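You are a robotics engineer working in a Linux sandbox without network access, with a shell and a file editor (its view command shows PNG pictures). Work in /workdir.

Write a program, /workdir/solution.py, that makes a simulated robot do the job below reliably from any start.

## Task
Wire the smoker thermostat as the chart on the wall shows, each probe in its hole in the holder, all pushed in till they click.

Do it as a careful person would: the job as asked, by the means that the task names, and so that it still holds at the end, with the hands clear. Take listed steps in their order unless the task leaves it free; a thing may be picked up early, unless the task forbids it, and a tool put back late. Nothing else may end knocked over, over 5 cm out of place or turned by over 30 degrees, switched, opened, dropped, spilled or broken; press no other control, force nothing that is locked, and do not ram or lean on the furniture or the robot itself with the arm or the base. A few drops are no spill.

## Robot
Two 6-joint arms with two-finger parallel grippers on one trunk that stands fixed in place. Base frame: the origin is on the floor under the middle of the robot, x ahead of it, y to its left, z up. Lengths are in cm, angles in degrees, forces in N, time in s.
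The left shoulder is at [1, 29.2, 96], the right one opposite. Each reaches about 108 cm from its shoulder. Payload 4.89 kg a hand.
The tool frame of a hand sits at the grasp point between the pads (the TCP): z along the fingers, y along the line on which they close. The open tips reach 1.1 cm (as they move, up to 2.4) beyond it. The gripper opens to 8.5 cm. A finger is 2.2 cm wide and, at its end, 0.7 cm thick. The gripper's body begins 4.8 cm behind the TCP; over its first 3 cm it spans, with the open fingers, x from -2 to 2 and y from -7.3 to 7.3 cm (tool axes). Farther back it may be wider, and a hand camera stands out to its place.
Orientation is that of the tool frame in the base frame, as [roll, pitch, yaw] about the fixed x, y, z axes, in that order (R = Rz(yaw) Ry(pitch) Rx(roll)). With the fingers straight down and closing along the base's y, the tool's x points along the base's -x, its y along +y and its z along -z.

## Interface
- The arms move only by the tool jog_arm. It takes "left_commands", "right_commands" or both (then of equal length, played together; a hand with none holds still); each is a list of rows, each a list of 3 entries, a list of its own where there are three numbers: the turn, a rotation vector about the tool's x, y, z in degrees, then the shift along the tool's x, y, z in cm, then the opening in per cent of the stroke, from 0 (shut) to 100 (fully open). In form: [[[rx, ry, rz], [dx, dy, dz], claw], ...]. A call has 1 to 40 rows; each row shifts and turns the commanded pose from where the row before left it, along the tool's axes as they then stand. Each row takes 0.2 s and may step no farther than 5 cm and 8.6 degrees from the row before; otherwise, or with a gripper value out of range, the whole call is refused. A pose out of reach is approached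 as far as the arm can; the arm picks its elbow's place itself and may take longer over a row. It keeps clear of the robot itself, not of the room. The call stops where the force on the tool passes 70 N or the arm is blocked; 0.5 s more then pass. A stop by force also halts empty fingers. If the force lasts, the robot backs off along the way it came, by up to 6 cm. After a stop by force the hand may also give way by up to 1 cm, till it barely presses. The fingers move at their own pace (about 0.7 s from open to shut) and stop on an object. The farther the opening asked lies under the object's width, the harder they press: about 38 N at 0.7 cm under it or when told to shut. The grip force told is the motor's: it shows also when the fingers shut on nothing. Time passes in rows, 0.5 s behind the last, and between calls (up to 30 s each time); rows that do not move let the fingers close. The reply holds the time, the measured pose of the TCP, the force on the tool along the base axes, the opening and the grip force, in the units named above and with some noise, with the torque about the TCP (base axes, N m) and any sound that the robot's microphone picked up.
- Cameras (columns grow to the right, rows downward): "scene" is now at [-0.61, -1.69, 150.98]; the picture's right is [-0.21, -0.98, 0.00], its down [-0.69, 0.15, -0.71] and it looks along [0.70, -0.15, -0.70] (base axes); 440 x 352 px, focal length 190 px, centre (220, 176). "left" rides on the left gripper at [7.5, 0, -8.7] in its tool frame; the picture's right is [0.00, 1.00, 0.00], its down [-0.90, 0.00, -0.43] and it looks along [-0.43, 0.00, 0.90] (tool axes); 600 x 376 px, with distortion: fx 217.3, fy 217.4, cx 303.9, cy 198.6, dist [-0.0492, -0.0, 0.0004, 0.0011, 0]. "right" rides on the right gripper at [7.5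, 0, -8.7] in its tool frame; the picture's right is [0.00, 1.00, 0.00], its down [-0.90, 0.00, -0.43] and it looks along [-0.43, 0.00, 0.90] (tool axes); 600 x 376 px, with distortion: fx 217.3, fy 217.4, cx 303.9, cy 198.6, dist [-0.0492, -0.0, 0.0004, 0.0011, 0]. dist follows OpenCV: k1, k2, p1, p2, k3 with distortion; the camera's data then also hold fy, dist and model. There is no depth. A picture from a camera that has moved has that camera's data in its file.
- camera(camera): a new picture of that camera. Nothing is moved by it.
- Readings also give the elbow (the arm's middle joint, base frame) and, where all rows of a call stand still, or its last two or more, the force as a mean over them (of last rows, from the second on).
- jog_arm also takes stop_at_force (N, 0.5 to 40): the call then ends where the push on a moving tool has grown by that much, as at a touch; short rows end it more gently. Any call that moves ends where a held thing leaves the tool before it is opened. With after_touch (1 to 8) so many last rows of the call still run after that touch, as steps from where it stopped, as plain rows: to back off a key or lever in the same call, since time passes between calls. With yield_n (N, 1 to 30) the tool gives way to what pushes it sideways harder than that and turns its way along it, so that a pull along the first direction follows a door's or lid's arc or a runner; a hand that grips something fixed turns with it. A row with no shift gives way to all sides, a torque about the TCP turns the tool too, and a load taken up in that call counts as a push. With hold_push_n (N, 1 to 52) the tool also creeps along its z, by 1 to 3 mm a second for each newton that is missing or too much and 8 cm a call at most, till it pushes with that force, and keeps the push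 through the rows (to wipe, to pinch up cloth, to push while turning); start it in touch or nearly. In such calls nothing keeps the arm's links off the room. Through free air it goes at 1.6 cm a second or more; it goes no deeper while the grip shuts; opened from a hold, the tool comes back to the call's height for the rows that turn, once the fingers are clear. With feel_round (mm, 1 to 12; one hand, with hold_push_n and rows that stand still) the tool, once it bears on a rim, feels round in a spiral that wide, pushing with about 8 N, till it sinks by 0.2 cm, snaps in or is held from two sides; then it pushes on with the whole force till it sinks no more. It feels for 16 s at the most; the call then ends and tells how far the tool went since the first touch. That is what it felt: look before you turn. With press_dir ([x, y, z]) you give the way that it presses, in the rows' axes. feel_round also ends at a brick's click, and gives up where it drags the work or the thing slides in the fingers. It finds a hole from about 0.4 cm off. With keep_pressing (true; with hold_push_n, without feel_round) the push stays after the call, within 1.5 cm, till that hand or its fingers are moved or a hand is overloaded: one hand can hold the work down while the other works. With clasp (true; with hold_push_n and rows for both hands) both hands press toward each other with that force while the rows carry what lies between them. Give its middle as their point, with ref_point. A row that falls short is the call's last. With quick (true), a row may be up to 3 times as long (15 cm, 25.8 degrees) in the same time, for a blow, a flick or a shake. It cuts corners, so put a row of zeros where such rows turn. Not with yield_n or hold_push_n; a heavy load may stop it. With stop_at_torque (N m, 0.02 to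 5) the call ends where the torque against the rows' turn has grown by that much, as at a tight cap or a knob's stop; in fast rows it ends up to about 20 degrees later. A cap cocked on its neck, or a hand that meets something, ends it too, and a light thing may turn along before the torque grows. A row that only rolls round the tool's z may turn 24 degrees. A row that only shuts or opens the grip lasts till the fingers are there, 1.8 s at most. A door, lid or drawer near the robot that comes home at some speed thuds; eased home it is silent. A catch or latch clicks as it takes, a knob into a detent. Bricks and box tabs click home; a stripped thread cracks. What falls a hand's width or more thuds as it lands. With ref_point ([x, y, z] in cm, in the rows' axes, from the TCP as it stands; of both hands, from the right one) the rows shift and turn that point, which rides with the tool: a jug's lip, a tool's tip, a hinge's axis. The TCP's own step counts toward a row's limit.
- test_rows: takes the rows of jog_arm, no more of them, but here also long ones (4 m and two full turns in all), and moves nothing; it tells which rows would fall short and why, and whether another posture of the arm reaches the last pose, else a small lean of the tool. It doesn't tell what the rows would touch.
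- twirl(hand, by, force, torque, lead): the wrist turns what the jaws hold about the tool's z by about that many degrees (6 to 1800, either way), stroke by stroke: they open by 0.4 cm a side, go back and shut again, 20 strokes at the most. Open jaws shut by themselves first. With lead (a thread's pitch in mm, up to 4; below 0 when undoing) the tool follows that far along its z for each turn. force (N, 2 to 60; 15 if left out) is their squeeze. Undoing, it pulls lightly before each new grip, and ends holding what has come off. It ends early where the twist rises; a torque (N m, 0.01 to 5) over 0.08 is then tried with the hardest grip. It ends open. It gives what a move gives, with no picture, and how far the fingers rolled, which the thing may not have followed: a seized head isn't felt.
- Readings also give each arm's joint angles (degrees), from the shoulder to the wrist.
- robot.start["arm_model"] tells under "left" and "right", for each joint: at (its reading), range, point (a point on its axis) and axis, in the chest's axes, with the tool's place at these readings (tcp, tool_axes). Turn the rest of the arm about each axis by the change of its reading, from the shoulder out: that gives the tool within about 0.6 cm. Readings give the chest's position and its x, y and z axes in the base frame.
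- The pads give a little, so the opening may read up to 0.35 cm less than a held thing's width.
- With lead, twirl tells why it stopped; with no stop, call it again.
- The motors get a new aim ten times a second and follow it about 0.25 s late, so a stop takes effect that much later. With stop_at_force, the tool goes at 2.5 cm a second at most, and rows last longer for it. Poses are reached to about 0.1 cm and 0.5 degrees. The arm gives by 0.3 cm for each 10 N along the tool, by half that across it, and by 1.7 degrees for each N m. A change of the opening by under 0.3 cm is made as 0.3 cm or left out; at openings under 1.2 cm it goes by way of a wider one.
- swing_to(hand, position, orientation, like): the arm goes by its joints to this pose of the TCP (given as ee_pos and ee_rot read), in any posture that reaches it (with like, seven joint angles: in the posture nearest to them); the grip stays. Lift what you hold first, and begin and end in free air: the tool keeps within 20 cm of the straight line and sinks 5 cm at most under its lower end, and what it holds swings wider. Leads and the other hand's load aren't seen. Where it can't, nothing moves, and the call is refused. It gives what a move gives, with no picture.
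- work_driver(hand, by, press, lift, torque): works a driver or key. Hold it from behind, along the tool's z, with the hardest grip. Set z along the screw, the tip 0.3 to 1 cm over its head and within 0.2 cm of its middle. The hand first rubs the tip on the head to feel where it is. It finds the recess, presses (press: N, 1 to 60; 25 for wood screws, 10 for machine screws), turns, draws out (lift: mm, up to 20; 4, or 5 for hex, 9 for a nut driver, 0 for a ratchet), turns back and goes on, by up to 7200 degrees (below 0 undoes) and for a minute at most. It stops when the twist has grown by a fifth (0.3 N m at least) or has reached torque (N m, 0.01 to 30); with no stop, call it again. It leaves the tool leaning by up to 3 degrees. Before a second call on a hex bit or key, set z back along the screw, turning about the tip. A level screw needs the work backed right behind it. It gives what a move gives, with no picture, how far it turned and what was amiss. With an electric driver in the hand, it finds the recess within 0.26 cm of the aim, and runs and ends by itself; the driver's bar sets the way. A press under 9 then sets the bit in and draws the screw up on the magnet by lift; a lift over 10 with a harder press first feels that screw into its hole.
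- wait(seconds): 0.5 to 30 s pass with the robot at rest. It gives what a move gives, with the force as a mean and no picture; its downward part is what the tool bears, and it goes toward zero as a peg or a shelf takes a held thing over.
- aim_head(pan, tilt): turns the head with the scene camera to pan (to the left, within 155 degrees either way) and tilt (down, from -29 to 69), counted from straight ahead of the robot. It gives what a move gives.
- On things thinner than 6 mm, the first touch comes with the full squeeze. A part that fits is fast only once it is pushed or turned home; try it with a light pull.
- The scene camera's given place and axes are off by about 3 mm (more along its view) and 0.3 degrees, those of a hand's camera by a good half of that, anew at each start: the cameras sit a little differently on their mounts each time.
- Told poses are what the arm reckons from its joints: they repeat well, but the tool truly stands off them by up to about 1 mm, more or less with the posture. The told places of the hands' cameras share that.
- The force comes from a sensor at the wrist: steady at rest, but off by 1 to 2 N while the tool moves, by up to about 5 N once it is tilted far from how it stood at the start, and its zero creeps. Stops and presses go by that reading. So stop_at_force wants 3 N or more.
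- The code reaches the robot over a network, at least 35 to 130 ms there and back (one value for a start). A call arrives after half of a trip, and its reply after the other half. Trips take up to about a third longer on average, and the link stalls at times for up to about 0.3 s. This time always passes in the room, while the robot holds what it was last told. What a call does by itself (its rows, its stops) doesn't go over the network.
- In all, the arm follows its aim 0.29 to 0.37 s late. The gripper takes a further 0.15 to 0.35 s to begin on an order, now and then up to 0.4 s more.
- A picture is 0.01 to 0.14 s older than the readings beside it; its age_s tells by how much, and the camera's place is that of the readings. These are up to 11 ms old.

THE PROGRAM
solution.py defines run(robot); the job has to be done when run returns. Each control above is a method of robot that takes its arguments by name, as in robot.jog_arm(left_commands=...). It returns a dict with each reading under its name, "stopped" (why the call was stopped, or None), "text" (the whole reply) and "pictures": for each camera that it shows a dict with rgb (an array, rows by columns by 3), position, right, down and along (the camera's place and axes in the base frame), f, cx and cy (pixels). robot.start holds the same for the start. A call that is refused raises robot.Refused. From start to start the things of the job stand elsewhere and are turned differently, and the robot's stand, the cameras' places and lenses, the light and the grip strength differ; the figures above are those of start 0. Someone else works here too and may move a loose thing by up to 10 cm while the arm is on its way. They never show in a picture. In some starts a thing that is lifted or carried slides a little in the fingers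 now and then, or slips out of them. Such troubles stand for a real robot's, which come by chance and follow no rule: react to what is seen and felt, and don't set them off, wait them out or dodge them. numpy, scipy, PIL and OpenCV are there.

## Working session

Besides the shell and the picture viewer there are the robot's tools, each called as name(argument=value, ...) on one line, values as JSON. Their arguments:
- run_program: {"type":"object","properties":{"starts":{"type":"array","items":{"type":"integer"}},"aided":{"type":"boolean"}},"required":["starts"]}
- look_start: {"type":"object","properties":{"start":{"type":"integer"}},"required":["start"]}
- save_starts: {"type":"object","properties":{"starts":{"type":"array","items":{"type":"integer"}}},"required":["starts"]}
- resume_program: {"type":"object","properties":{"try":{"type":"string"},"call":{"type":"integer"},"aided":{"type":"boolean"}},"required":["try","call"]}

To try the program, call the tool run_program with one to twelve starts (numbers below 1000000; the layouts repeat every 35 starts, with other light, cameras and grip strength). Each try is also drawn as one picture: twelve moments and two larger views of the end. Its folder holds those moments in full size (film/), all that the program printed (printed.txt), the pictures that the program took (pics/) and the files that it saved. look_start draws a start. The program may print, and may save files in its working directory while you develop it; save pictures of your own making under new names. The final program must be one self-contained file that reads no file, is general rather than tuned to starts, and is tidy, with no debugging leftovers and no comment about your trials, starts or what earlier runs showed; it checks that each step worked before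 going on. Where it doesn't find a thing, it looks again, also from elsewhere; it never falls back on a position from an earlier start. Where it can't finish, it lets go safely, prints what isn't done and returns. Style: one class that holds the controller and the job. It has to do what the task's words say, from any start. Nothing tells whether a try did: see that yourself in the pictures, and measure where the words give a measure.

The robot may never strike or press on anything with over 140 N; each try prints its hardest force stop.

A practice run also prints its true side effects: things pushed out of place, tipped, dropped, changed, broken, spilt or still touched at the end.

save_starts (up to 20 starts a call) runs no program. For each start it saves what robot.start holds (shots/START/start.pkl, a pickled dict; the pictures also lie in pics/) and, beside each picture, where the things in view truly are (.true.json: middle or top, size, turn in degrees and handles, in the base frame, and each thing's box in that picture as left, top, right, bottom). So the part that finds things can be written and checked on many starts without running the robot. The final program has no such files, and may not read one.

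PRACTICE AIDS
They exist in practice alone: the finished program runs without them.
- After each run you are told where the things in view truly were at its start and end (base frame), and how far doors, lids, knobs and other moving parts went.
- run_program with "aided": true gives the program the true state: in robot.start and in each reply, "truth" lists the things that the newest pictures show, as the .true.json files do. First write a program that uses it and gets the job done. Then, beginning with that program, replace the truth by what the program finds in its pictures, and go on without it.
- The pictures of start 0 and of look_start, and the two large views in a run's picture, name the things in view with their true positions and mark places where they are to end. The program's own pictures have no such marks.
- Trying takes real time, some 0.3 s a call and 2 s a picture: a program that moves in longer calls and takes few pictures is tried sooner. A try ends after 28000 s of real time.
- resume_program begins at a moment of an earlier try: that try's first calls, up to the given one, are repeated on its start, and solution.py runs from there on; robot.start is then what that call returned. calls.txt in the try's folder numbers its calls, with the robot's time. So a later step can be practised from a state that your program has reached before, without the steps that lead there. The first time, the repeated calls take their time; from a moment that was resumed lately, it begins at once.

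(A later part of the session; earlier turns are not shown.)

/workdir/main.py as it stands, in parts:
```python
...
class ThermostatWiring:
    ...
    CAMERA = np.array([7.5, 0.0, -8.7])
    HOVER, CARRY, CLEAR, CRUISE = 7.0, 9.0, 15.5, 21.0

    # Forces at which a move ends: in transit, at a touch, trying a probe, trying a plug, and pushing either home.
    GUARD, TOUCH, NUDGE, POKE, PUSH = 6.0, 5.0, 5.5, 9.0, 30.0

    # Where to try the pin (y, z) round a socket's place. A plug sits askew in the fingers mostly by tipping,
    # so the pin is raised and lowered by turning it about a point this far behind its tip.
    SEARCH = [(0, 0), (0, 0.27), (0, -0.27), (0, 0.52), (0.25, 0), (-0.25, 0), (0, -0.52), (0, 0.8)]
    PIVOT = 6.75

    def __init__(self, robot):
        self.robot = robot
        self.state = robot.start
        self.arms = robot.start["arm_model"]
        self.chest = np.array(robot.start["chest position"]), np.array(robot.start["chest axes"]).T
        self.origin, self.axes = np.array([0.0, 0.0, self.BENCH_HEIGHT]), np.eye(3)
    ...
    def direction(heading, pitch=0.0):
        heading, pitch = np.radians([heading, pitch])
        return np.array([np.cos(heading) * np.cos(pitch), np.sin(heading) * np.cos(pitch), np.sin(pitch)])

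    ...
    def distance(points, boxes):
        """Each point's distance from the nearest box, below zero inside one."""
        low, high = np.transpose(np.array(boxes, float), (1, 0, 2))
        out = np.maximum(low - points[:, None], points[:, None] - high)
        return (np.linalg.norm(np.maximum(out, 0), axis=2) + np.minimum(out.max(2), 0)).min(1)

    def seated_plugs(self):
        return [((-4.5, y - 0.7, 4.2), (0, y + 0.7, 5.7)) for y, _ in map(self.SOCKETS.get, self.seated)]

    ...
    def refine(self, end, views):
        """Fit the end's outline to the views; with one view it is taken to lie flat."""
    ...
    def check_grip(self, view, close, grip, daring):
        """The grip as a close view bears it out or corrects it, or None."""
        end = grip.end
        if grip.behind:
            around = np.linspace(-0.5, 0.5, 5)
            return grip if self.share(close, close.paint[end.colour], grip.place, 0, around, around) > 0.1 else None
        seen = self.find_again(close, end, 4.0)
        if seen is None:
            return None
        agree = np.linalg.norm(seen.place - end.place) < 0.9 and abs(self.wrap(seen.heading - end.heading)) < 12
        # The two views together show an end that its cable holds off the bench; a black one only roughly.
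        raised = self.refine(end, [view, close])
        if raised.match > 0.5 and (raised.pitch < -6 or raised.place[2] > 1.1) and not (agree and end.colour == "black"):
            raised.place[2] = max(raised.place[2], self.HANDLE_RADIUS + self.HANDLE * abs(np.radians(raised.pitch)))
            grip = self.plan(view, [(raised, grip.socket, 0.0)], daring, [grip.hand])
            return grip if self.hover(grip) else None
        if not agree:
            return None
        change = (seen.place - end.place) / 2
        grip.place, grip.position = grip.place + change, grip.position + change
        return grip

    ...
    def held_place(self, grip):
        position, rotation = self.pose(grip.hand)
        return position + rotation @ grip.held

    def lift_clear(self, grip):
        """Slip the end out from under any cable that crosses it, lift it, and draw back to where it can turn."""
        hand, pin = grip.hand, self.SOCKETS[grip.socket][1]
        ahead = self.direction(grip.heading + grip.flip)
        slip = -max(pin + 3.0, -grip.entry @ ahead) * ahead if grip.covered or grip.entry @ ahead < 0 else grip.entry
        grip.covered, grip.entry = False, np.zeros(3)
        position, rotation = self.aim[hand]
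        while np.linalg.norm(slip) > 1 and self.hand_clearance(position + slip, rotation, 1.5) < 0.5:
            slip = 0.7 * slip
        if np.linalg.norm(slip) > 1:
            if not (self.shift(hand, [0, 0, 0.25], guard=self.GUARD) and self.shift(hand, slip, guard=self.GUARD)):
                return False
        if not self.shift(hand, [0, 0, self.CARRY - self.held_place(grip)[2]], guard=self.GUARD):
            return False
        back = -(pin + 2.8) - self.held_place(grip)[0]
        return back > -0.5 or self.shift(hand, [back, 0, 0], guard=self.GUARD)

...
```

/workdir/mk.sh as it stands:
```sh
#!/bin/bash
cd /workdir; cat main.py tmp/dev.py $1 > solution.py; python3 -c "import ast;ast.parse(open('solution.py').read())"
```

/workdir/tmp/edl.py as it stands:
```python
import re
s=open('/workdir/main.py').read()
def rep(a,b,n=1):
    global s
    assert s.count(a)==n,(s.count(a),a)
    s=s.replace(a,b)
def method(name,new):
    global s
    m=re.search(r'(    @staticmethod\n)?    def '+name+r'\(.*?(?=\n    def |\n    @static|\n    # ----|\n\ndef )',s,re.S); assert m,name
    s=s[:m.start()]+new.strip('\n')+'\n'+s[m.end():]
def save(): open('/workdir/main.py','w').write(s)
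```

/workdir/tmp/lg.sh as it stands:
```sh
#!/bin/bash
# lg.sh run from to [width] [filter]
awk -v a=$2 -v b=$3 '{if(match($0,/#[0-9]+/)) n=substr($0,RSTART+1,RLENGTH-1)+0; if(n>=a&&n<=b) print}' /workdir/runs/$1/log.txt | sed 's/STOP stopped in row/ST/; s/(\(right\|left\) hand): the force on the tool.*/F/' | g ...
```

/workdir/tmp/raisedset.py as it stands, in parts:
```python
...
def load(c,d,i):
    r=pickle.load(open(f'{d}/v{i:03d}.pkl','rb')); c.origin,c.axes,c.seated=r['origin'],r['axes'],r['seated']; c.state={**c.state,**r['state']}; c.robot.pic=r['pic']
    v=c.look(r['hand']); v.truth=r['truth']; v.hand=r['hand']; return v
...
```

```bash
cd /workdir/tmp; export OMP_NUM_THREADS=1 OPENBLAS_NUM_THREADS=1; timeout 570 python3 raisedset.py r2.pkl 028 036 037 038; python3 - <<'EOF'
import pickle,numpy as np
R=pickle.load(open('r1.pkl','rb'))
flat=[r for r in R if r['tz']<0.85 and abs(r['tt']-90)<3]
print(len(flat),'flat')
for col in 'blue red yellow white black'.split():
    F=[r for r in flat if r['col']==col]
    print(col,len(F),*[k+str(np.percentile([r[k] for r in F],[1,10,50,90,99]).round(2)) for k in ('z','pitch','along')])
f=lambda r:' '.join(f'{k}={v:.2f}' if isinstance(v,float) else str(v) for k,v in r.items())
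print('really raised'); [print(f(r)) for r in R if not(r['tz']<0.85 and abs(r['tt']-90)<3)]
print('false'); [print(f(r)) for r in flat if r['col']!='black' and (r['pitch']<-6 or r['z']>1.1)]
R=pickle.load(open('r2.pkl','rb'))
print('unaided',len(R)); [print(f(r).replace('tz=nan tt=nan','')) for r in R if r['col']!='black' and (r['pitch']<-6 or r['z']>1.1)]
EOF
```

```text
496
345 flat
blue 60 z[0.3  0.36 0.57 0.7  0.88] pitch[-5.11 -4.05 -1.64  0.24  2.31] along[-0.21 -0.19 -0.03  0.07  0.18]
red 61 z[0.26 0.35 0.59 0.73 1.  ] pitch[-5.06 -3.64 -1.96 -0.37  0.3 ] along[-0.3  -0.25 -0.05  0.04  0.28]
yellow 101 z[-0.08  0.21  0.58  0.81  1.08] pitch[-1.97 -0.69  1.79  5.89 11.41] along[-0.56 -0.34 -0.1   0.07  0.22]
white 68 z[-0.03  0.19  0.55  0.86  1.14] pitch[-8.82 -4.82 -2.13  2.1   5.32] along[-0.43 -0.28 -0.05  0.16  0.32]
black 55 z[-0.51 -0.33  0.03  0.35  0.69] pitch[-25.63 -20.05 -10.15   4.19   4.82] along[-0.46 -0.27 -0.1   0.11  0.17]
really raised
024_start18 34 35 yellow z=0.88 pitch=-7.55 0.7741281 along=-0.23 gap=0.52 dh=-2.70 tz=0.90 82 turn=-108.70 True right 0.98585045 0.9479446
024_start18 38 39 yellow z=0.86 pitch=-12.78 0.78658485 along=-0.00 gap=0.03 dh=3.94 tz=1.00 75 turn=11.64 True right 0.96643364 0.82985616
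024_start34 43 44 red z=0.77 pitch=-15.35 0.644063 along=0.14 gap=0.21 dh=0.11 tz=1.00 74 turn=-85.52 True right 0.942467 0.6585846
024_start37 24 25 red z=1.09 pitch=-1.65 0.7165995 along=0.39 gap=0.50 dh=1.42 tz=0.60 86 turn=85.88 True right 0.92273086 0.87235165
024_start41 39 40 yellow z=0.65 pitch=-1.26 0.9365736 along=-0.08 gap=0.12 dh=-0.30 tz=0.80 87 turn=-80.15 True right 0.98709005 0.9535421
024_start41 64 65 black z=0.33 pitch=-10.21 0.7918592 along=-0.02 gap=0.16 dh=-1.18 tz=0.80 87 turn=113.41 True right 0.84753174 0.81714535
024_start41 67 68 black z=0.82 pitch=-23.04 0.82741326 along=0.45 gap=0.46 dh=-1.82 tz=0.80 87 turn=98.13 True right 0.9017263 0.7464748
024_start41 76 77 black z=-0.03 pitch=3.26 0.7749696 along=-0.06 gap=0.09 dh=-1.47 tz=0.90 83 turn=60.27 True right 0.8269897 0.83619535
024_start43 33 34 red z=0.72 pitch=-5.00 0.9166532 along=0.01 gap=0.06 dh=-0.13 tz=0.80 87 turn=42.61 True right 0.9680117 0.93712837
025_start38 51 52 blue z=0.95 pitch=-8.38 0.8718252 along=0.20 gap=0.25 dh=-0.16 tz=0.80 87 turn=113.39 True right 0.94394475 0.9251214
025_start38 56 57 blue z=0.95 pitch=-7.38 0.89441454 along=0.20 gap=0.23 dh=-0.70 tz=0.80 87 turn=100.40 True right 0.9617948 0.9362008
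025_start40 135 136 white z=0.70 pitch=-8.62 0.55403835 along=-0.04 gap=0.43 dh=1.12 tz=0.90 83 turn=113.43 True right 0.7409544 0.85088575
025_start40 139 140 white z=0.86 pitch=-13.52 0.74337983 along=0.30 gap=0.34 dh=1.11 tz=1.00 79 turn=34.71 True right 0.7845537 0.78719926
027_start1 58 59 white z=0.91 pitch=-8.04 0.76506215 along=0.25 gap=0.25 dh=0.48 tz=0.90 80 turn=-63.71 True right 0.7687764 0.8619957
027_start10 36 37 yellow z=1.07 pitch=-3.05 0.8461389 along=0.23 gap=0.27 dh=0.38 tz=0.60 84 turn=-120.47 True right 0.9414471 0.91414255
027_start18 29 30 red z=0.52 pitch=-4.36 0.7862977 along=-0.14 gap=0.40 dh=-0.39 tz=0.60 84 turn=-108.85 True right 0.9880322 0.93229216
027_start18 39 40 yellow z=0.99 pitch=-5.69 0.8365786 along=-0.16 gap=0.42 dh=-0.99 tz=0.90 82 turn=-109.88 True right 0.975112 0.9682588
027_start18 42 43 yellow z=1.01 pitch=-7.07 0.8275303 along=-0.15 gap=0.43 dh=-1.05 tz=0.90 81 turn=-109.57 True right 0.9768021 0.96461046
027_start18 46 47 yellow z=0.50 pitch=-6.06 0.7885005 along=-0.03 gap=0.44 dh=-2.65 tz=1.10 69 turn=-89.49 True right 0.9995366 0.8677258
027_start2 28 29 red z=0.60 pitch=-4.44 0.88472915 along=-0.08 gap=0.08 dh=0.06 tz=0.60 85 turn=85.23 True right 0.9982494 0.9078498
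027_start4 43 44 yellow z=1.14 pitch=-1.31 0.86103606 along=0.29 gap=0.30 dh=1.30 tz=0.60 84 turn=-122.38 True right 0.90797687 0.92351824
027_start4 55 56 yellow z=1.06 pitch=11.92 0.88168615 along=0.13 gap=0.16 dh=-0.77 tz=1.00 96 turn=-18.10 True right 0.8962573 0.9069698
027_start5 23 24 blue z=0.89 pitch=5.05 0.83820486 along=0.16 gap=0.22 dh=-0.05 tz=1.20 97 turn=-65.90 True right 0.92598027 0.95978844
027_start5 76 77 black z=0.51 pitch=-16.15 0.71622103 along=0.10 gap=0.16 dh=-1.77 tz=0.80 87 turn=-130.57 True left 0.7911208 0.82517755
027_start7 55 56 yellow z=0.22 pitch=0.85 0.9526595 along=-0.41 gap=0.41 dh=-0.43 tz=0.60 84 turn=-108.18 True right 0.9778212 0.93659914
027_start8 47 48 yellow z=0.54 pitch=-1.10 0.9388911 along=-0.17 gap=0.24 dh=-0.32 tz=0.80 84 turn=-85.10 True right 0.995242 0.9533159
027_start8 52 53 yellow z=0.76 pitch=-2.83 0.9345879 along=-0.11 gap=0.22 dh=-0.14 tz=0.80 87 turn=-56.82 True right 0.99143827 0.9511657
027_start9 45 46 yellow z=0.88 pitch=-2.02 0.9239435 along=0.10 gap=0.17 dh=-0.06 tz=0.60 85 turn=-38.04 True right 0.9614982 0.95791715
false
024_start37 49 50 white z=1.17 pitch=-5.46 0.67952245 along=0.43 gap=0.46 dh=0.35 tz=0.70 90 turn=138.81 True right 0.7176736 0.82114077
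025_start38 112 113 white z=0.74 pitch=-7.02 0.77699745 along=0.13 gap=0.19 dh=0.03 tz=0.70 90 turn=102.53 True right 0.81383336 0.83598775
025_start38 159 160 white z=1.13 pitch=7.95 0.7157044 along=0.27 gap=0.31 dh=0.58 tz=0.70 90 turn=120.85 True right 0.76339716 0.80559367
027_start1 41 42 white z=0.71 pitch=-6.48 0.7055121 along=0.09 gap=0.20 dh=0.29 tz=0.70 90 turn=178.69 True right 0.74933 0.7611756
027_start3 54 55 white z=0.41 pitch=-12.48 0.6640187 along=0.08 gap=0.15 dh=-0.17 tz=0.70 90 turn=101.97 True right 0.6773231 0.69163966
unaided 496
028_start116 38 39 yellow z=1.28 pitch=-2.51 0.8934906 along=0.36 gap=0.38 dh=-0.88  turn=-154.22 True right 0.99631965 0.96102697
028_start224 38 39 white z=0.07 pitch=-7.99 0.7284484 along=-0.25 gap=0.29 dh=-0.16  turn=116.29 True right 0.80545646 0.69910276
028_start513 50 51 white z=1.05 pitch=-21.47 0.686631 along=0.52 gap=0.56 dh=10.59  turn=22.15 True right 0.7835629 0.56704193
036_start621 69 70 white z=0.64 pitch=-15.53 0.66566 along=0.17 gap=0.18 dh=-0.84  turn=-64.62 True right 0.66301244 0.77446455
036_start873 6 7 yellow z=-0.13 pitch=-6.58 0.91666853 along=-0.50 gap=0.52 dh=-0.43  turn=-151.46 True right 0.934163 0.9191557
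036_start928 30 31 yellow z=1.01 pitch=-10.07 0.9217201 along=0.02 gap=0.29 dh=-3.28  turn=-108.94 True right 0.98519325 0.93510544
036_start928 34 35 yellow z=0.93 pitch=-11.42 0.853496 along=0.26 gap=0.32 dh=1.81  turn=-99.31 True right ma=1.00 0.87932175
036_start928 38 39 yellow z=0.85 pitch=-15.66 0.8790135 along=-0.04 gap=0.04 dh=-1.83  turn=-6.24 True right 0.9975665 0.8430739
036_start928 42 43 yellow z=1.26 pitch=-15.07 0.9151942 along=0.17 gap=0.28 dh=-4.00  turn=-100.52 True right 0.96157736 0.9079116
036_start928 46 47 yellow z=0.68 pitch=-9.27 0.9085157 along=-0.09 gap=0.09 dh=-0.50  turn=-2.01 True right ma=1.00 0.9081276
037_start1053 38 39 white z=0.90 pitch=-7.93 0.754818 along=0.26 gap=0.28 dh=-0.14  turn=101.59 True right 0.7702288 0.8495077
037_start1348 30 31 yellow z=1.10 pitch=-5.68 0.94296867 along=0.09 gap=0.35 dh=2.49  turn=173.70 True right 0.97295946 0.97003585
037_start1348 34 35 yellow z=0.70 pitch=-16.98 0.8068248 along=-0.11 gap=0.20 dh=3.72  turn=-73.54 True right 0.99712366 0.8061583
037_start945 16 17 red z=0.96 pitch=-6.19 0.83874315 along=0.21 gap=0.31 dh=1.11  turn=74.97 True right 0.98103595 0.89897835
037_start945 33 34 yellow z=1.18 pitch=-1.00 0.89667237 along=0.32 gap=0.42 dh=-0.64  turn=-151.61 True right 0.99088156 0.95147085
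037_start945 37 38 white z=1.10 pitch=-8.14 0.6802059 along=0.40 gap=0.42 dh=0.44  turn=116.65 True right 0.7220253 0.7951934
037_start945 41 42 white z=1.20 pitch=-6.40 0.70137274 along=0.43 gap=0.44 dh=0.51  turn=136.73 True right 0.72333246 0.81802094
037_start981 31 32 white z=0.59 pitch=-6.74 0.58885425 along=-0.03 gap=0.35 dh=0.20  turn=179.55 True right 0.7001154 0.76002777
037_start981 35 36 white z=0.60 pitch=-6.32 0.63060164 along=-0.01 gap=0.33 dh=0.47  turn=168.79 True right 0.7356124 0.7232855
038_start928 30 31 yellow z=0.86 pitch=-8.19 0.8692501 along=0.11 gap=0.30 dh=-1.47  turn=-125.62 True right 0.9834648 0.8951559
038_start928 34 35 yellow z=1.17 pitch=-20.53 0.89581543 along=0.34 gap=0.38 dh=-3.13  turn=-86.36 True right 0.9988649 0.80781084
038_start945 33 34 yellow z=1.25 pitch=0.22 0.89770234 along=0.37 gap=0.44 dh=-0.39  turn=-150.07 True right 0.9863186 0.9606771
038_start945 37 38 white z=1.08 pitch=-7.46 0.6824759 along=0.38 gap=0.40 dh=0.23  turn=116.83 True right 0.7101166 0.7955102
038_start945 41 42 white z=1.27 pitch=-6.63 0.7230866 along=0.50 gap=0.51 dh=0.75  turn=137.45 True right 0.7372049 0.8194282
038_start945 45 46 white z=1.04 pitch=-6.90 0.65883994 along=0.35 gap=0.39 dh=0.77  turn=111.83 True right 0.70206696 0.7980877
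```

```bash
cd /workdir; tmp/lg.sh 038_start441 72 116 175 'g30'; tmp/lg.sh 038_start441 150 186 175 'g30'; tail -1 runs/038_start441/log.txt | sed 's/np.float64//g' | cut -c1-300
```

```text
   . #72 t164 r n6 g- p[-11.97  -9.09  20.9 ] h-0 F[0.3 0.5 0.3] op2.56  
  look v015 #73 right [-11.97  -9.09  20.9 ]
  found end[red [-9.54  0.59  0.68] h-14 p0 m0.98 pin0.09] 
  found end[red [-6.88  5.21  0.68] h-11 p0 m0.97 pin0.00] 
< search #73 (view, (end[red [-9.54  0.59  0.68] h-14 p0 m0.98 pin0.09], end[red [-6.88  5.21  0.68] h-11 p0 m0.97 pin0.00]))
< plan #73 grip[right red->HOLDER B at [-9.78  0.65  0.68] h-14 skew0 t15 en0.0 cov? flip0 behind0.0 op3.0 direct1 cost1.9]
   . #74 t168 r n5 g- p[-1.48  0.6  20.  ] h-0 F[ 0.5  0.1 -0.3] op2.56  
  look v016 #75 right [-1.48  0.6  20.  ]
  found end[red [-9.45  0.66  0.68] h-15 p0 m0.95 pin0.06] 
< plan #75 grip[right red->HOLDER B at [-9.69  0.73  0.68] h-15 skew0 t15 en0.0 cov? flip0 behind0.0 op3.0 direct1 cost0.0]
   . #76 t170 r n1 g- p[-1.49  0.59 19.99] h-0 F[-0.3  0.  -0.3] op3.04  
   . #77 t172 r n4 g- p[-10.14   0.83  15.53] h-15 F[-1.  -0.1  0.6] op3.04  
   . #78 t175 r n2 g5.0 p[-10.21   0.85   9.66] h-15 F[-0.8 -0.5  1.7] op3.04  
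  look v017 #79 right [-10.21   0.85   9.66]
  found end[red [-9.56  0.76  0.68] h-16 p0 m0.94 pin0.18] 
< approach #79 grip[right red->HOLDER B at [-9.74  0.77  0.68] h-15 skew0 t15 en0.0 covFalse flip0 behind0.0 op3.0 direct1 cost0.0]
   . #80 t178 r n1 g5.0 p[-10.19   0.95   8.22] h-15 F[-0.5  0.4  1.5] op3.04  
   . #81 t180 r n2 g5.0 p[-10.19   0.94   4.34] h-15 F[-0.5  0.5  0.7] op3.04  
   . #82 t182 r n7 g5.0 p[-10.21   0.96   2.77] h-15 F[-0.3 -0.1  0.8] op3.04  
   . #83 t183 r n1 g- p[-10.22   0.96   2.75] h-15 F[-0.5 -0.3  1.3] op1.40  
  look v018 #84 right [-10.22   0.96   2.75]
< pick #84 True
> insert #84 grip[right red->HOLDER B at [-9.74  0.77  0.68] h-15 skew0 t15 en0.0 covFalse flip0 behind0.0 op3.0 direct1 cost0.0]
   . #85 t188 r n3 g6.0 p[-10.22   0.94  11.04] h-15 F[-0.2  0.2  0.1] op1.36  
   . #86 t196 r n7 g6.0 p[ -9.67 -18.17  11.  ] h-0 F[-0.4  0.6  0.6] op1.36  
   . #87 t199 r n2 g6.0 p[ -8.17 -18.18   8.28] h-0 F[-0.5 -0.3  0.3] op1.36  
   . #88 t203 r n38 g5.5 p[ -7.25 -18.17   8.22] h-0 F[-1.4  0.7  1. ] op1.36 ST 17 F
   . #90 t205 r n1 g6.0 p[ -8.12 -18.18   7.1 ] h-0 F[-0.6  0.2  0.7] op1.36  
   . #91 t209 r n37 g5.5 p[ -7.25 -18.14   7.08] h-0 F[-1.7  0.   0.3] op1.36 ST 17 F
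   . #93 t211 r n1 g6.0 p[ -8.26 -18.15   7.11] h-0 F[-0.1 -0.1  1.2] op1.36  
   . #94 t216 r n38 g5.5 p[ -7.29 -18.17   7.06] h-0 F[-1.1 -0.6  0. ] op1.36 ST 17 F
   . #96 t218 r n2 g6.0 p[ -8.1  -18.14   7.15] h-0 F[0.  0.4 0.2] op1.36  
   . #97 t222 r n38 g5.5 p[ -7.2  -18.17   7.02] h-0 F[-1.6  0.4  0.4] op1.36 ST 16 F
   . #99 t224 r n2 g6.0 p[ -8.27 -18.18   7.07] h-0 F[-0.3 -0.2  1. ] op1.36  
   . #100 t228 r n37 g5.5 p[ -7.29 -18.17   7.06] h-0 F[-2.   0.4  0.7] op1.36 ST 18 F
   . #101 t230 r n23 g9.0 p[ -7.29 -18.15   7.06] h-0 F[-2.1 -0.1  0.9] op1.36 ST 6 F
   . #103 t233 r n2 g6.0 p[ -8.19 -17.9    7.08] h0 F[-0.8 -0.1  0.6] op1.36  
   . #104 t237 r n38 g5.5 p[ -7.24 -17.92   7.07] h0 F[-1.8  0.8  1.1] op1.36 ST 17 F
   . #106 t239 r n1 g6.0 p[ -8.2  -18.41   7.01] h-0 F[-0.5  0.5  0.4] op1.36  
   . #107 t243 r n38 g5.5 p[ -7.25 -18.42   7.07] h-0 F[-1.6 -0.8  0.5] op1.36 ST 17 F
   . #109 t245 r n2 g6.0 p[ -8.01 -18.12   7.11] h-0 F[-0.1  0.5  0.8] op1.36  
   . #110 t249 r n38 g5.5 p[ -7.13 -18.13   7.07] h-0 F[-1.6  0.4 -0.2] op1.36 ST 16 F
   . #112 t252 r n3 g6.0 p[ -8.38 -18.17   7.11] h-0 F[-0.6  0.4  1. ] op1.36  
   . #113 t256 r n38 g5.5 p[ -7.33 -18.17   6.93] h-0 F[-1.1 -0.1  0.9] op1.36 ST 20 F
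   . #114 t258 r n22 g9.0 p[ -7.33 -18.16   6.93] h-0 F[-1.6 -0.3  0.6] op1.36 ST 6 F
< insert #115 False
> put_down #115 view grip[right red->HOLDER B at [-9.74  0.77  0.68] h-0 skew15 t15 en0.0 covFalse flip0 behind0.0 op3.0 direct1 cost0.0] (-9.5, -18.2, 0.0) 1.0
   . #116 t262 r n2 g6.0 p[ -8.39 -18.22  11.  ] h-0 F[-0.4 -0.1  0.7] op1.36  
   . #150 t340 r n2 g5.0 p[ -9.46 -18.25   9.74] h-25 F[-0.2 -0.1  0.9] op2.24  
  look v025 #151 right [ -9.46 -18.25   9.74]
  found end[red [ -8.88 -18.44   0.68] h-26 p0 m0.92 pin0.20] 
< approach #151 grip[right red->HOLDER B at [ -9.05 -18.39   0.68] h-26 skew0 t15 en3.0 covFalse flip0 behind0.0 op2.2 direct1 cost4.0]
   . #152 t343 r n2 g5.0 p[ -6.88 -19.44   8.2 ] h-25 F[-0.1  0.1  1.1] op2.24  
   . #153 t345 r n2 g5.0 p[ -6.85 -19.42   4.37] h-25 F[-0.7  0.8  1.3] op2.24  
   . #154 t347 r n6 g5.0 p[ -6.78 -19.45   2.94] h-25 F[-0.4  0.3  3.1] op2.24  
   . #155 t349 r n8 g5.0 p[ -9.45 -18.2    3.  ] h-25 F[ 1.7 -0.6  2.5] op2.24  
   . #156 t350 r n1 g5.0 p[ -9.51 -18.19   2.86] h-25 F[ 2.5 -0.4  4.8] op2.28  
   . #157 t352 r n1 g- p[ -9.56 -18.15   2.73] h-26 F[-0.4  0.1  1. ] op1.40  
  look v026 #158 right [ -9.56 -18.15   2.73]
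< pick #158 True
> insert #158 grip[right red->HOLDER B at [ -9.05 -18.39   0.68] h-26 skew0 t15 en3.0 covFalse flip0 behind0.0 op2.2 direct1 cost4.0]
   . #159 t354 r n1 g6.0 p[ -9.57 -18.17   2.93] h-26 F[0.1 0.1 0.5] op1.40  
   . #160 t356 r n2 g6.0 p[ -6.81 -19.49   2.96] h-26 F[-0.7 -0.8  0.5] op1.40  
   . #161 t359 r n3 g6.0 p[ -6.86 -19.51   7.62] h-25 F[-0.1 -0.1  0.3] op1.40 ST 3 F
< insert #161 False
> put_down #161 view grip[right red->HOLDER B at [ -9.05 -18.39   0.68] h-25 skew0 t15 en0.0 covFalse flip0 behind0.0 op2.2 direct1 cost4.0] (-9.5, -18.2, 0.0) 1.0
   . #162 t361 r n2 g6.0 p[ -6.86 -19.39   8.4 ] h-25 F[0.  0.4 0.6] op1.40 ST 2 F
   . #163 t363 r n2 g5.0 p[ -6.82 -19.51   4.2 ] h-26 F[-0.7  0.6  0.8] op1.40  
   . #164 t365 r n5 g5.0 p[ -6.83 -19.45   3.87] h-26 F[-1.   0.2  0.9] op1.36 ST 4 F
   . #165 t366 r n1 g- p[ -6.82 -19.53   3.93] h-26 F[-0.1  0.6  0.3] op2.96  
< put_down #165 None
> search #165 red 1 1
   . #166 t371 r n4 g6.0 p[ -6.7  -19.56  15.54] h-26 F[-0.3 -0.3  0.2] op2.96  
   . #167 t373 r n5 g- p[-11.9   -9.15  21.02] h0 F[ 0.2 -0.3 -0.3] op2.96  
  look v027 #168 right [-11.9   -9.15  21.02]
  found end[red [ -7.5  -19.03   0.68] h-56 p0 m0.96 pin0.11] 
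< search #168 (view, (end[red [ -7.5  -19.03   0.68] h-56 p0 m0.96 pin0.11]))
< plan #168 grip[right red->HOLDER B at [ -7.64 -18.82   0.68] h-56 skew0 t15 en0.0 cov? flip0 behind0.0 op2.2 direct1 cost0.5]
   . #169 t379 r n13 g- p[ -7.56 -10.6   19.91] h90 F[0.7 0.2 0.4] op2.96  
  look v028 #170 right [ -7.56 -10.6   19.91]
  found end[red [ -7.31 -19.17   0.68] h-56 p0 m0.98 pin0.05] 
< plan #170 grip[right red->HOLDER B at [ -7.45 -18.96   0.68] h-56 skew0 t15 en0.0 cov? flip0 behind0.0 op2.2 direct1 cost0.4]
   . #171 t382 r n1 g- p[ -7.57 -10.58  19.94] h90 F[ 0.6 -0.1  0.3] op2.16  
   . #172 t387 r n21 g- p[ -7.74 -18.51  15.54] h-55 F[-0.6  0.2  0.7] op2.16  
   . #173 t390 r n2 g5.0 p[ -7.75 -18.5    9.71] h-55 F[0.5 0.1 1.2] op2.16  
  look v029 #174 right [ -7.75 -18.5    9.71]
  found end[red [ -7.42 -18.93   0.68] h-56 p0 m0.93 pin0.24] 
< approach #174 grip[right red->HOLDER B at [ -7.51 -18.84   0.68] h-56 skew0 t15 en0.0 covTrue flip0 behind0.0 op2.2 direct1 cost0.4]
   . #175 t392 r n1 g5.0 p[ -7.84 -18.37   8.2 ] h-55 F[-0.9  0.7  0.2] op2.16  
   . #176 t395 r n2 g5.0 p[ -7.84 -18.37   4.34] h-55 F[-0.5  0.6  1.3] op2.16  
   . #177 t397 r n7 g5.0 p[ -7.81 -18.4    2.72] h-55 F[-0.3 -0.2  1.1] op2.16  
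   . #178 t398 r n1 g- p[ -7.81 -18.4    2.71] h-55 F[-0.4 -0.2  1.1] op1.40  
  look v030 #179 right [ -7.81 -18.4    2.71]
< pick #179 True
> insert #179 grip[right red->HOLDER B at [ -7.51 -18.84   0.68] h-56 skew0 t15 en0.0 covTrue flip0 behind0.0 op2.2 direct1 cost0.4]
   . #180 t400 r n1 g6.0 p[ -7.82 -18.39   3.01] h-55 F[-0.7 -0.1  0.5] op1.40  
   . #181 t404 r n3 g6.0 p[-12.35 -11.81   3.  ] h-55 F[ 0.2 -0.4  0.4] op1.40  
   . #182 t408 r n3 g6.0 p[-12.36 -11.79  11.03] h-55 F[-0.4  0.3 -0.5] op1.40  
   . #183 t412 r n14 g6.0 p[ -9.61 -18.07  11.01] h-0 F[-0.4  0.2  0.3] op1.40  
   . #184 t414 r n2 g6.0 p[ -8.17 -18.16   8.29] h-0 F[-0.2  0.1  1.2] op1.40  
   . #185 t418 r n38 g5.5 p[ -7.17 -18.15   8.21] h-0 F[-1.5  0.   0.7] op1.40 ST 19 F
origin [ 87.86 -13.94  74.  ] [(0.03787457358633439), (0.024322511801404545), (0.03020023754051932), (0.018486188719286645), (0.029894232750725003), (0.03197906131479478), (0.043127126168538865), (0.04039777586485016), (0.04729049862214385), (0.025069659830847968)]
```

```bash
cd /workdir/tmp; cat > e14.py <<'EOF'
from edl import *
rep('''(0, -0.52), (0, 0.8)]''','''(0, -0.52), (0, 0.8), (0, -0.8)]''')
rep('''        # The two views together show an end that its cable holds off the bench; a black one only roughly.
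        raised = self.refine(end, [view, close])
        if raised.match > 0.5 and (raised.pitch < -6 or raised.place[2] > 1.1) and not (agree and end.colour == "black"):
            raised.place[2] = max(raised.place[2], self.HANDLE_RADIUS + self.HANDLE * abs(np.radians(raised.pitch)))
''','''        # The two views together show an end that its cable tips or lifts; a white or black one only roughly.
        raised = self.refine(end, [view, close])
        tipped, lifted = raised.pitch < (-9 if end.colour == "white" else -6), raised.place[2] > 1.5
        if raised.match > 0.5 and (tipped or lifted) and not (agree and end.colour == "black"):
            if not lifted:
                raised.place[2] = self.HANDLE_RADIUS - self.HANDLE * np.radians(raised.pitch)
''')
rep('''        """Slip the end out from under any cable that crosses it, lift it, and draw back to where it can turn."""
        hand, pin = grip.hand, self.SOCKETS[grip.socket][1]
        ahead = self.direction(grip.heading + grip.flip)
''','''        """Slip the end out from under any cable or plug over it, lift it, and draw back to where it can turn."""
        hand, pin = grip.hand, self.SOCKETS[grip.socket][1]
        ahead, (x, y, z) = self.direction(grip.heading + grip.flip), self.held_place(grip) + grip.entry
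        if self.seated and z < self.SOCKET_HEIGHT - 1:
            rod = [x, y, self.SOCKET_HEIGHT] + np.outer(np.linspace(2, 2 + pin, 8), ahead)
            grip.covered |= self.distance(rod, self.seated_plugs()).min() < 0.3
''')
save()
EOF
python3 e14.py; cd ..; cp main.py tmp/main_v14.py; ./mk.sh; diff tmp/main_v13.py main.py; python3 -c "
for l,k in zip([0,21,26,18,12,23,3,1,29,34,25,18],range(40,52)): print(35*k+l,end=', ')"
```

```text
64c64
<     SEARCH = [(0, 0), (0, 0.27), (0, -0.27), (0, 0.52), (0.25, 0), (-0.25, 0), (0, -0.52), (0, 0.8)]
---
>     SEARCH = [(0, 0), (0, 0.27), (0, -0.27), (0, 0.52), (0.25, 0), (-0.25, 0), (0, -0.52), (0, 0.8), (0, -0.8)]
777c777
<         # The two views together show an end that its cable holds off the bench; a black one only roughly.
---
>         # The two views together show an end that its cable tips or lifts; a white or black one only roughly.
779,780c779,782
<         if raised.match > 0.5 and (raised.pitch < -6 or raised.place[2] > 1.1) and not (agree and end.colour == "black"):
<             raised.place[2] = max(raised.place[2], self.HANDLE_RADIUS + self.HANDLE * abs(np.radians(raised.pitch)))
---
>         tipped, lifted = raised.pitch < (-9 if end.colour == "white" else -6), raised.place[2] > 1.5
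>         if raised.match > 0.5 and (tipped or lifted) and not (agree and end.colour == "black"):
>             if not lifted:
>                 raised.place[2] = self.HANDLE_RADIUS - self.HANDLE * np.radians(raised.pitch)
831c833
<         """Slip the end out from under any cable that crosses it, lift it, and draw back to where it can turn."""
---
>         """Slip the end out from under any cable or plug over it, lift it, and draw back to where it can turn."""
833c835,838
<         ahead = self.direction(grip.heading + grip.flip)
---
>         ahead, (x, y, z) = self.direction(grip.heading + grip.flip), self.held_place(grip) + grip.entry
>         if self.seated and z < self.SOCKET_HEIGHT - 1:
>             rod = [x, y, self.SOCKET_HEIGHT] + np.outer(np.linspace(2, 2 + pin, 8), ahead)
>             grip.covered |= self.distance(rod, self.seated_plugs()).min() < 0.3
1400, 1456, 1496, 1523, 1552, 1598, 1613, 1646, 1709, 1749, 1775, 1803, 
```

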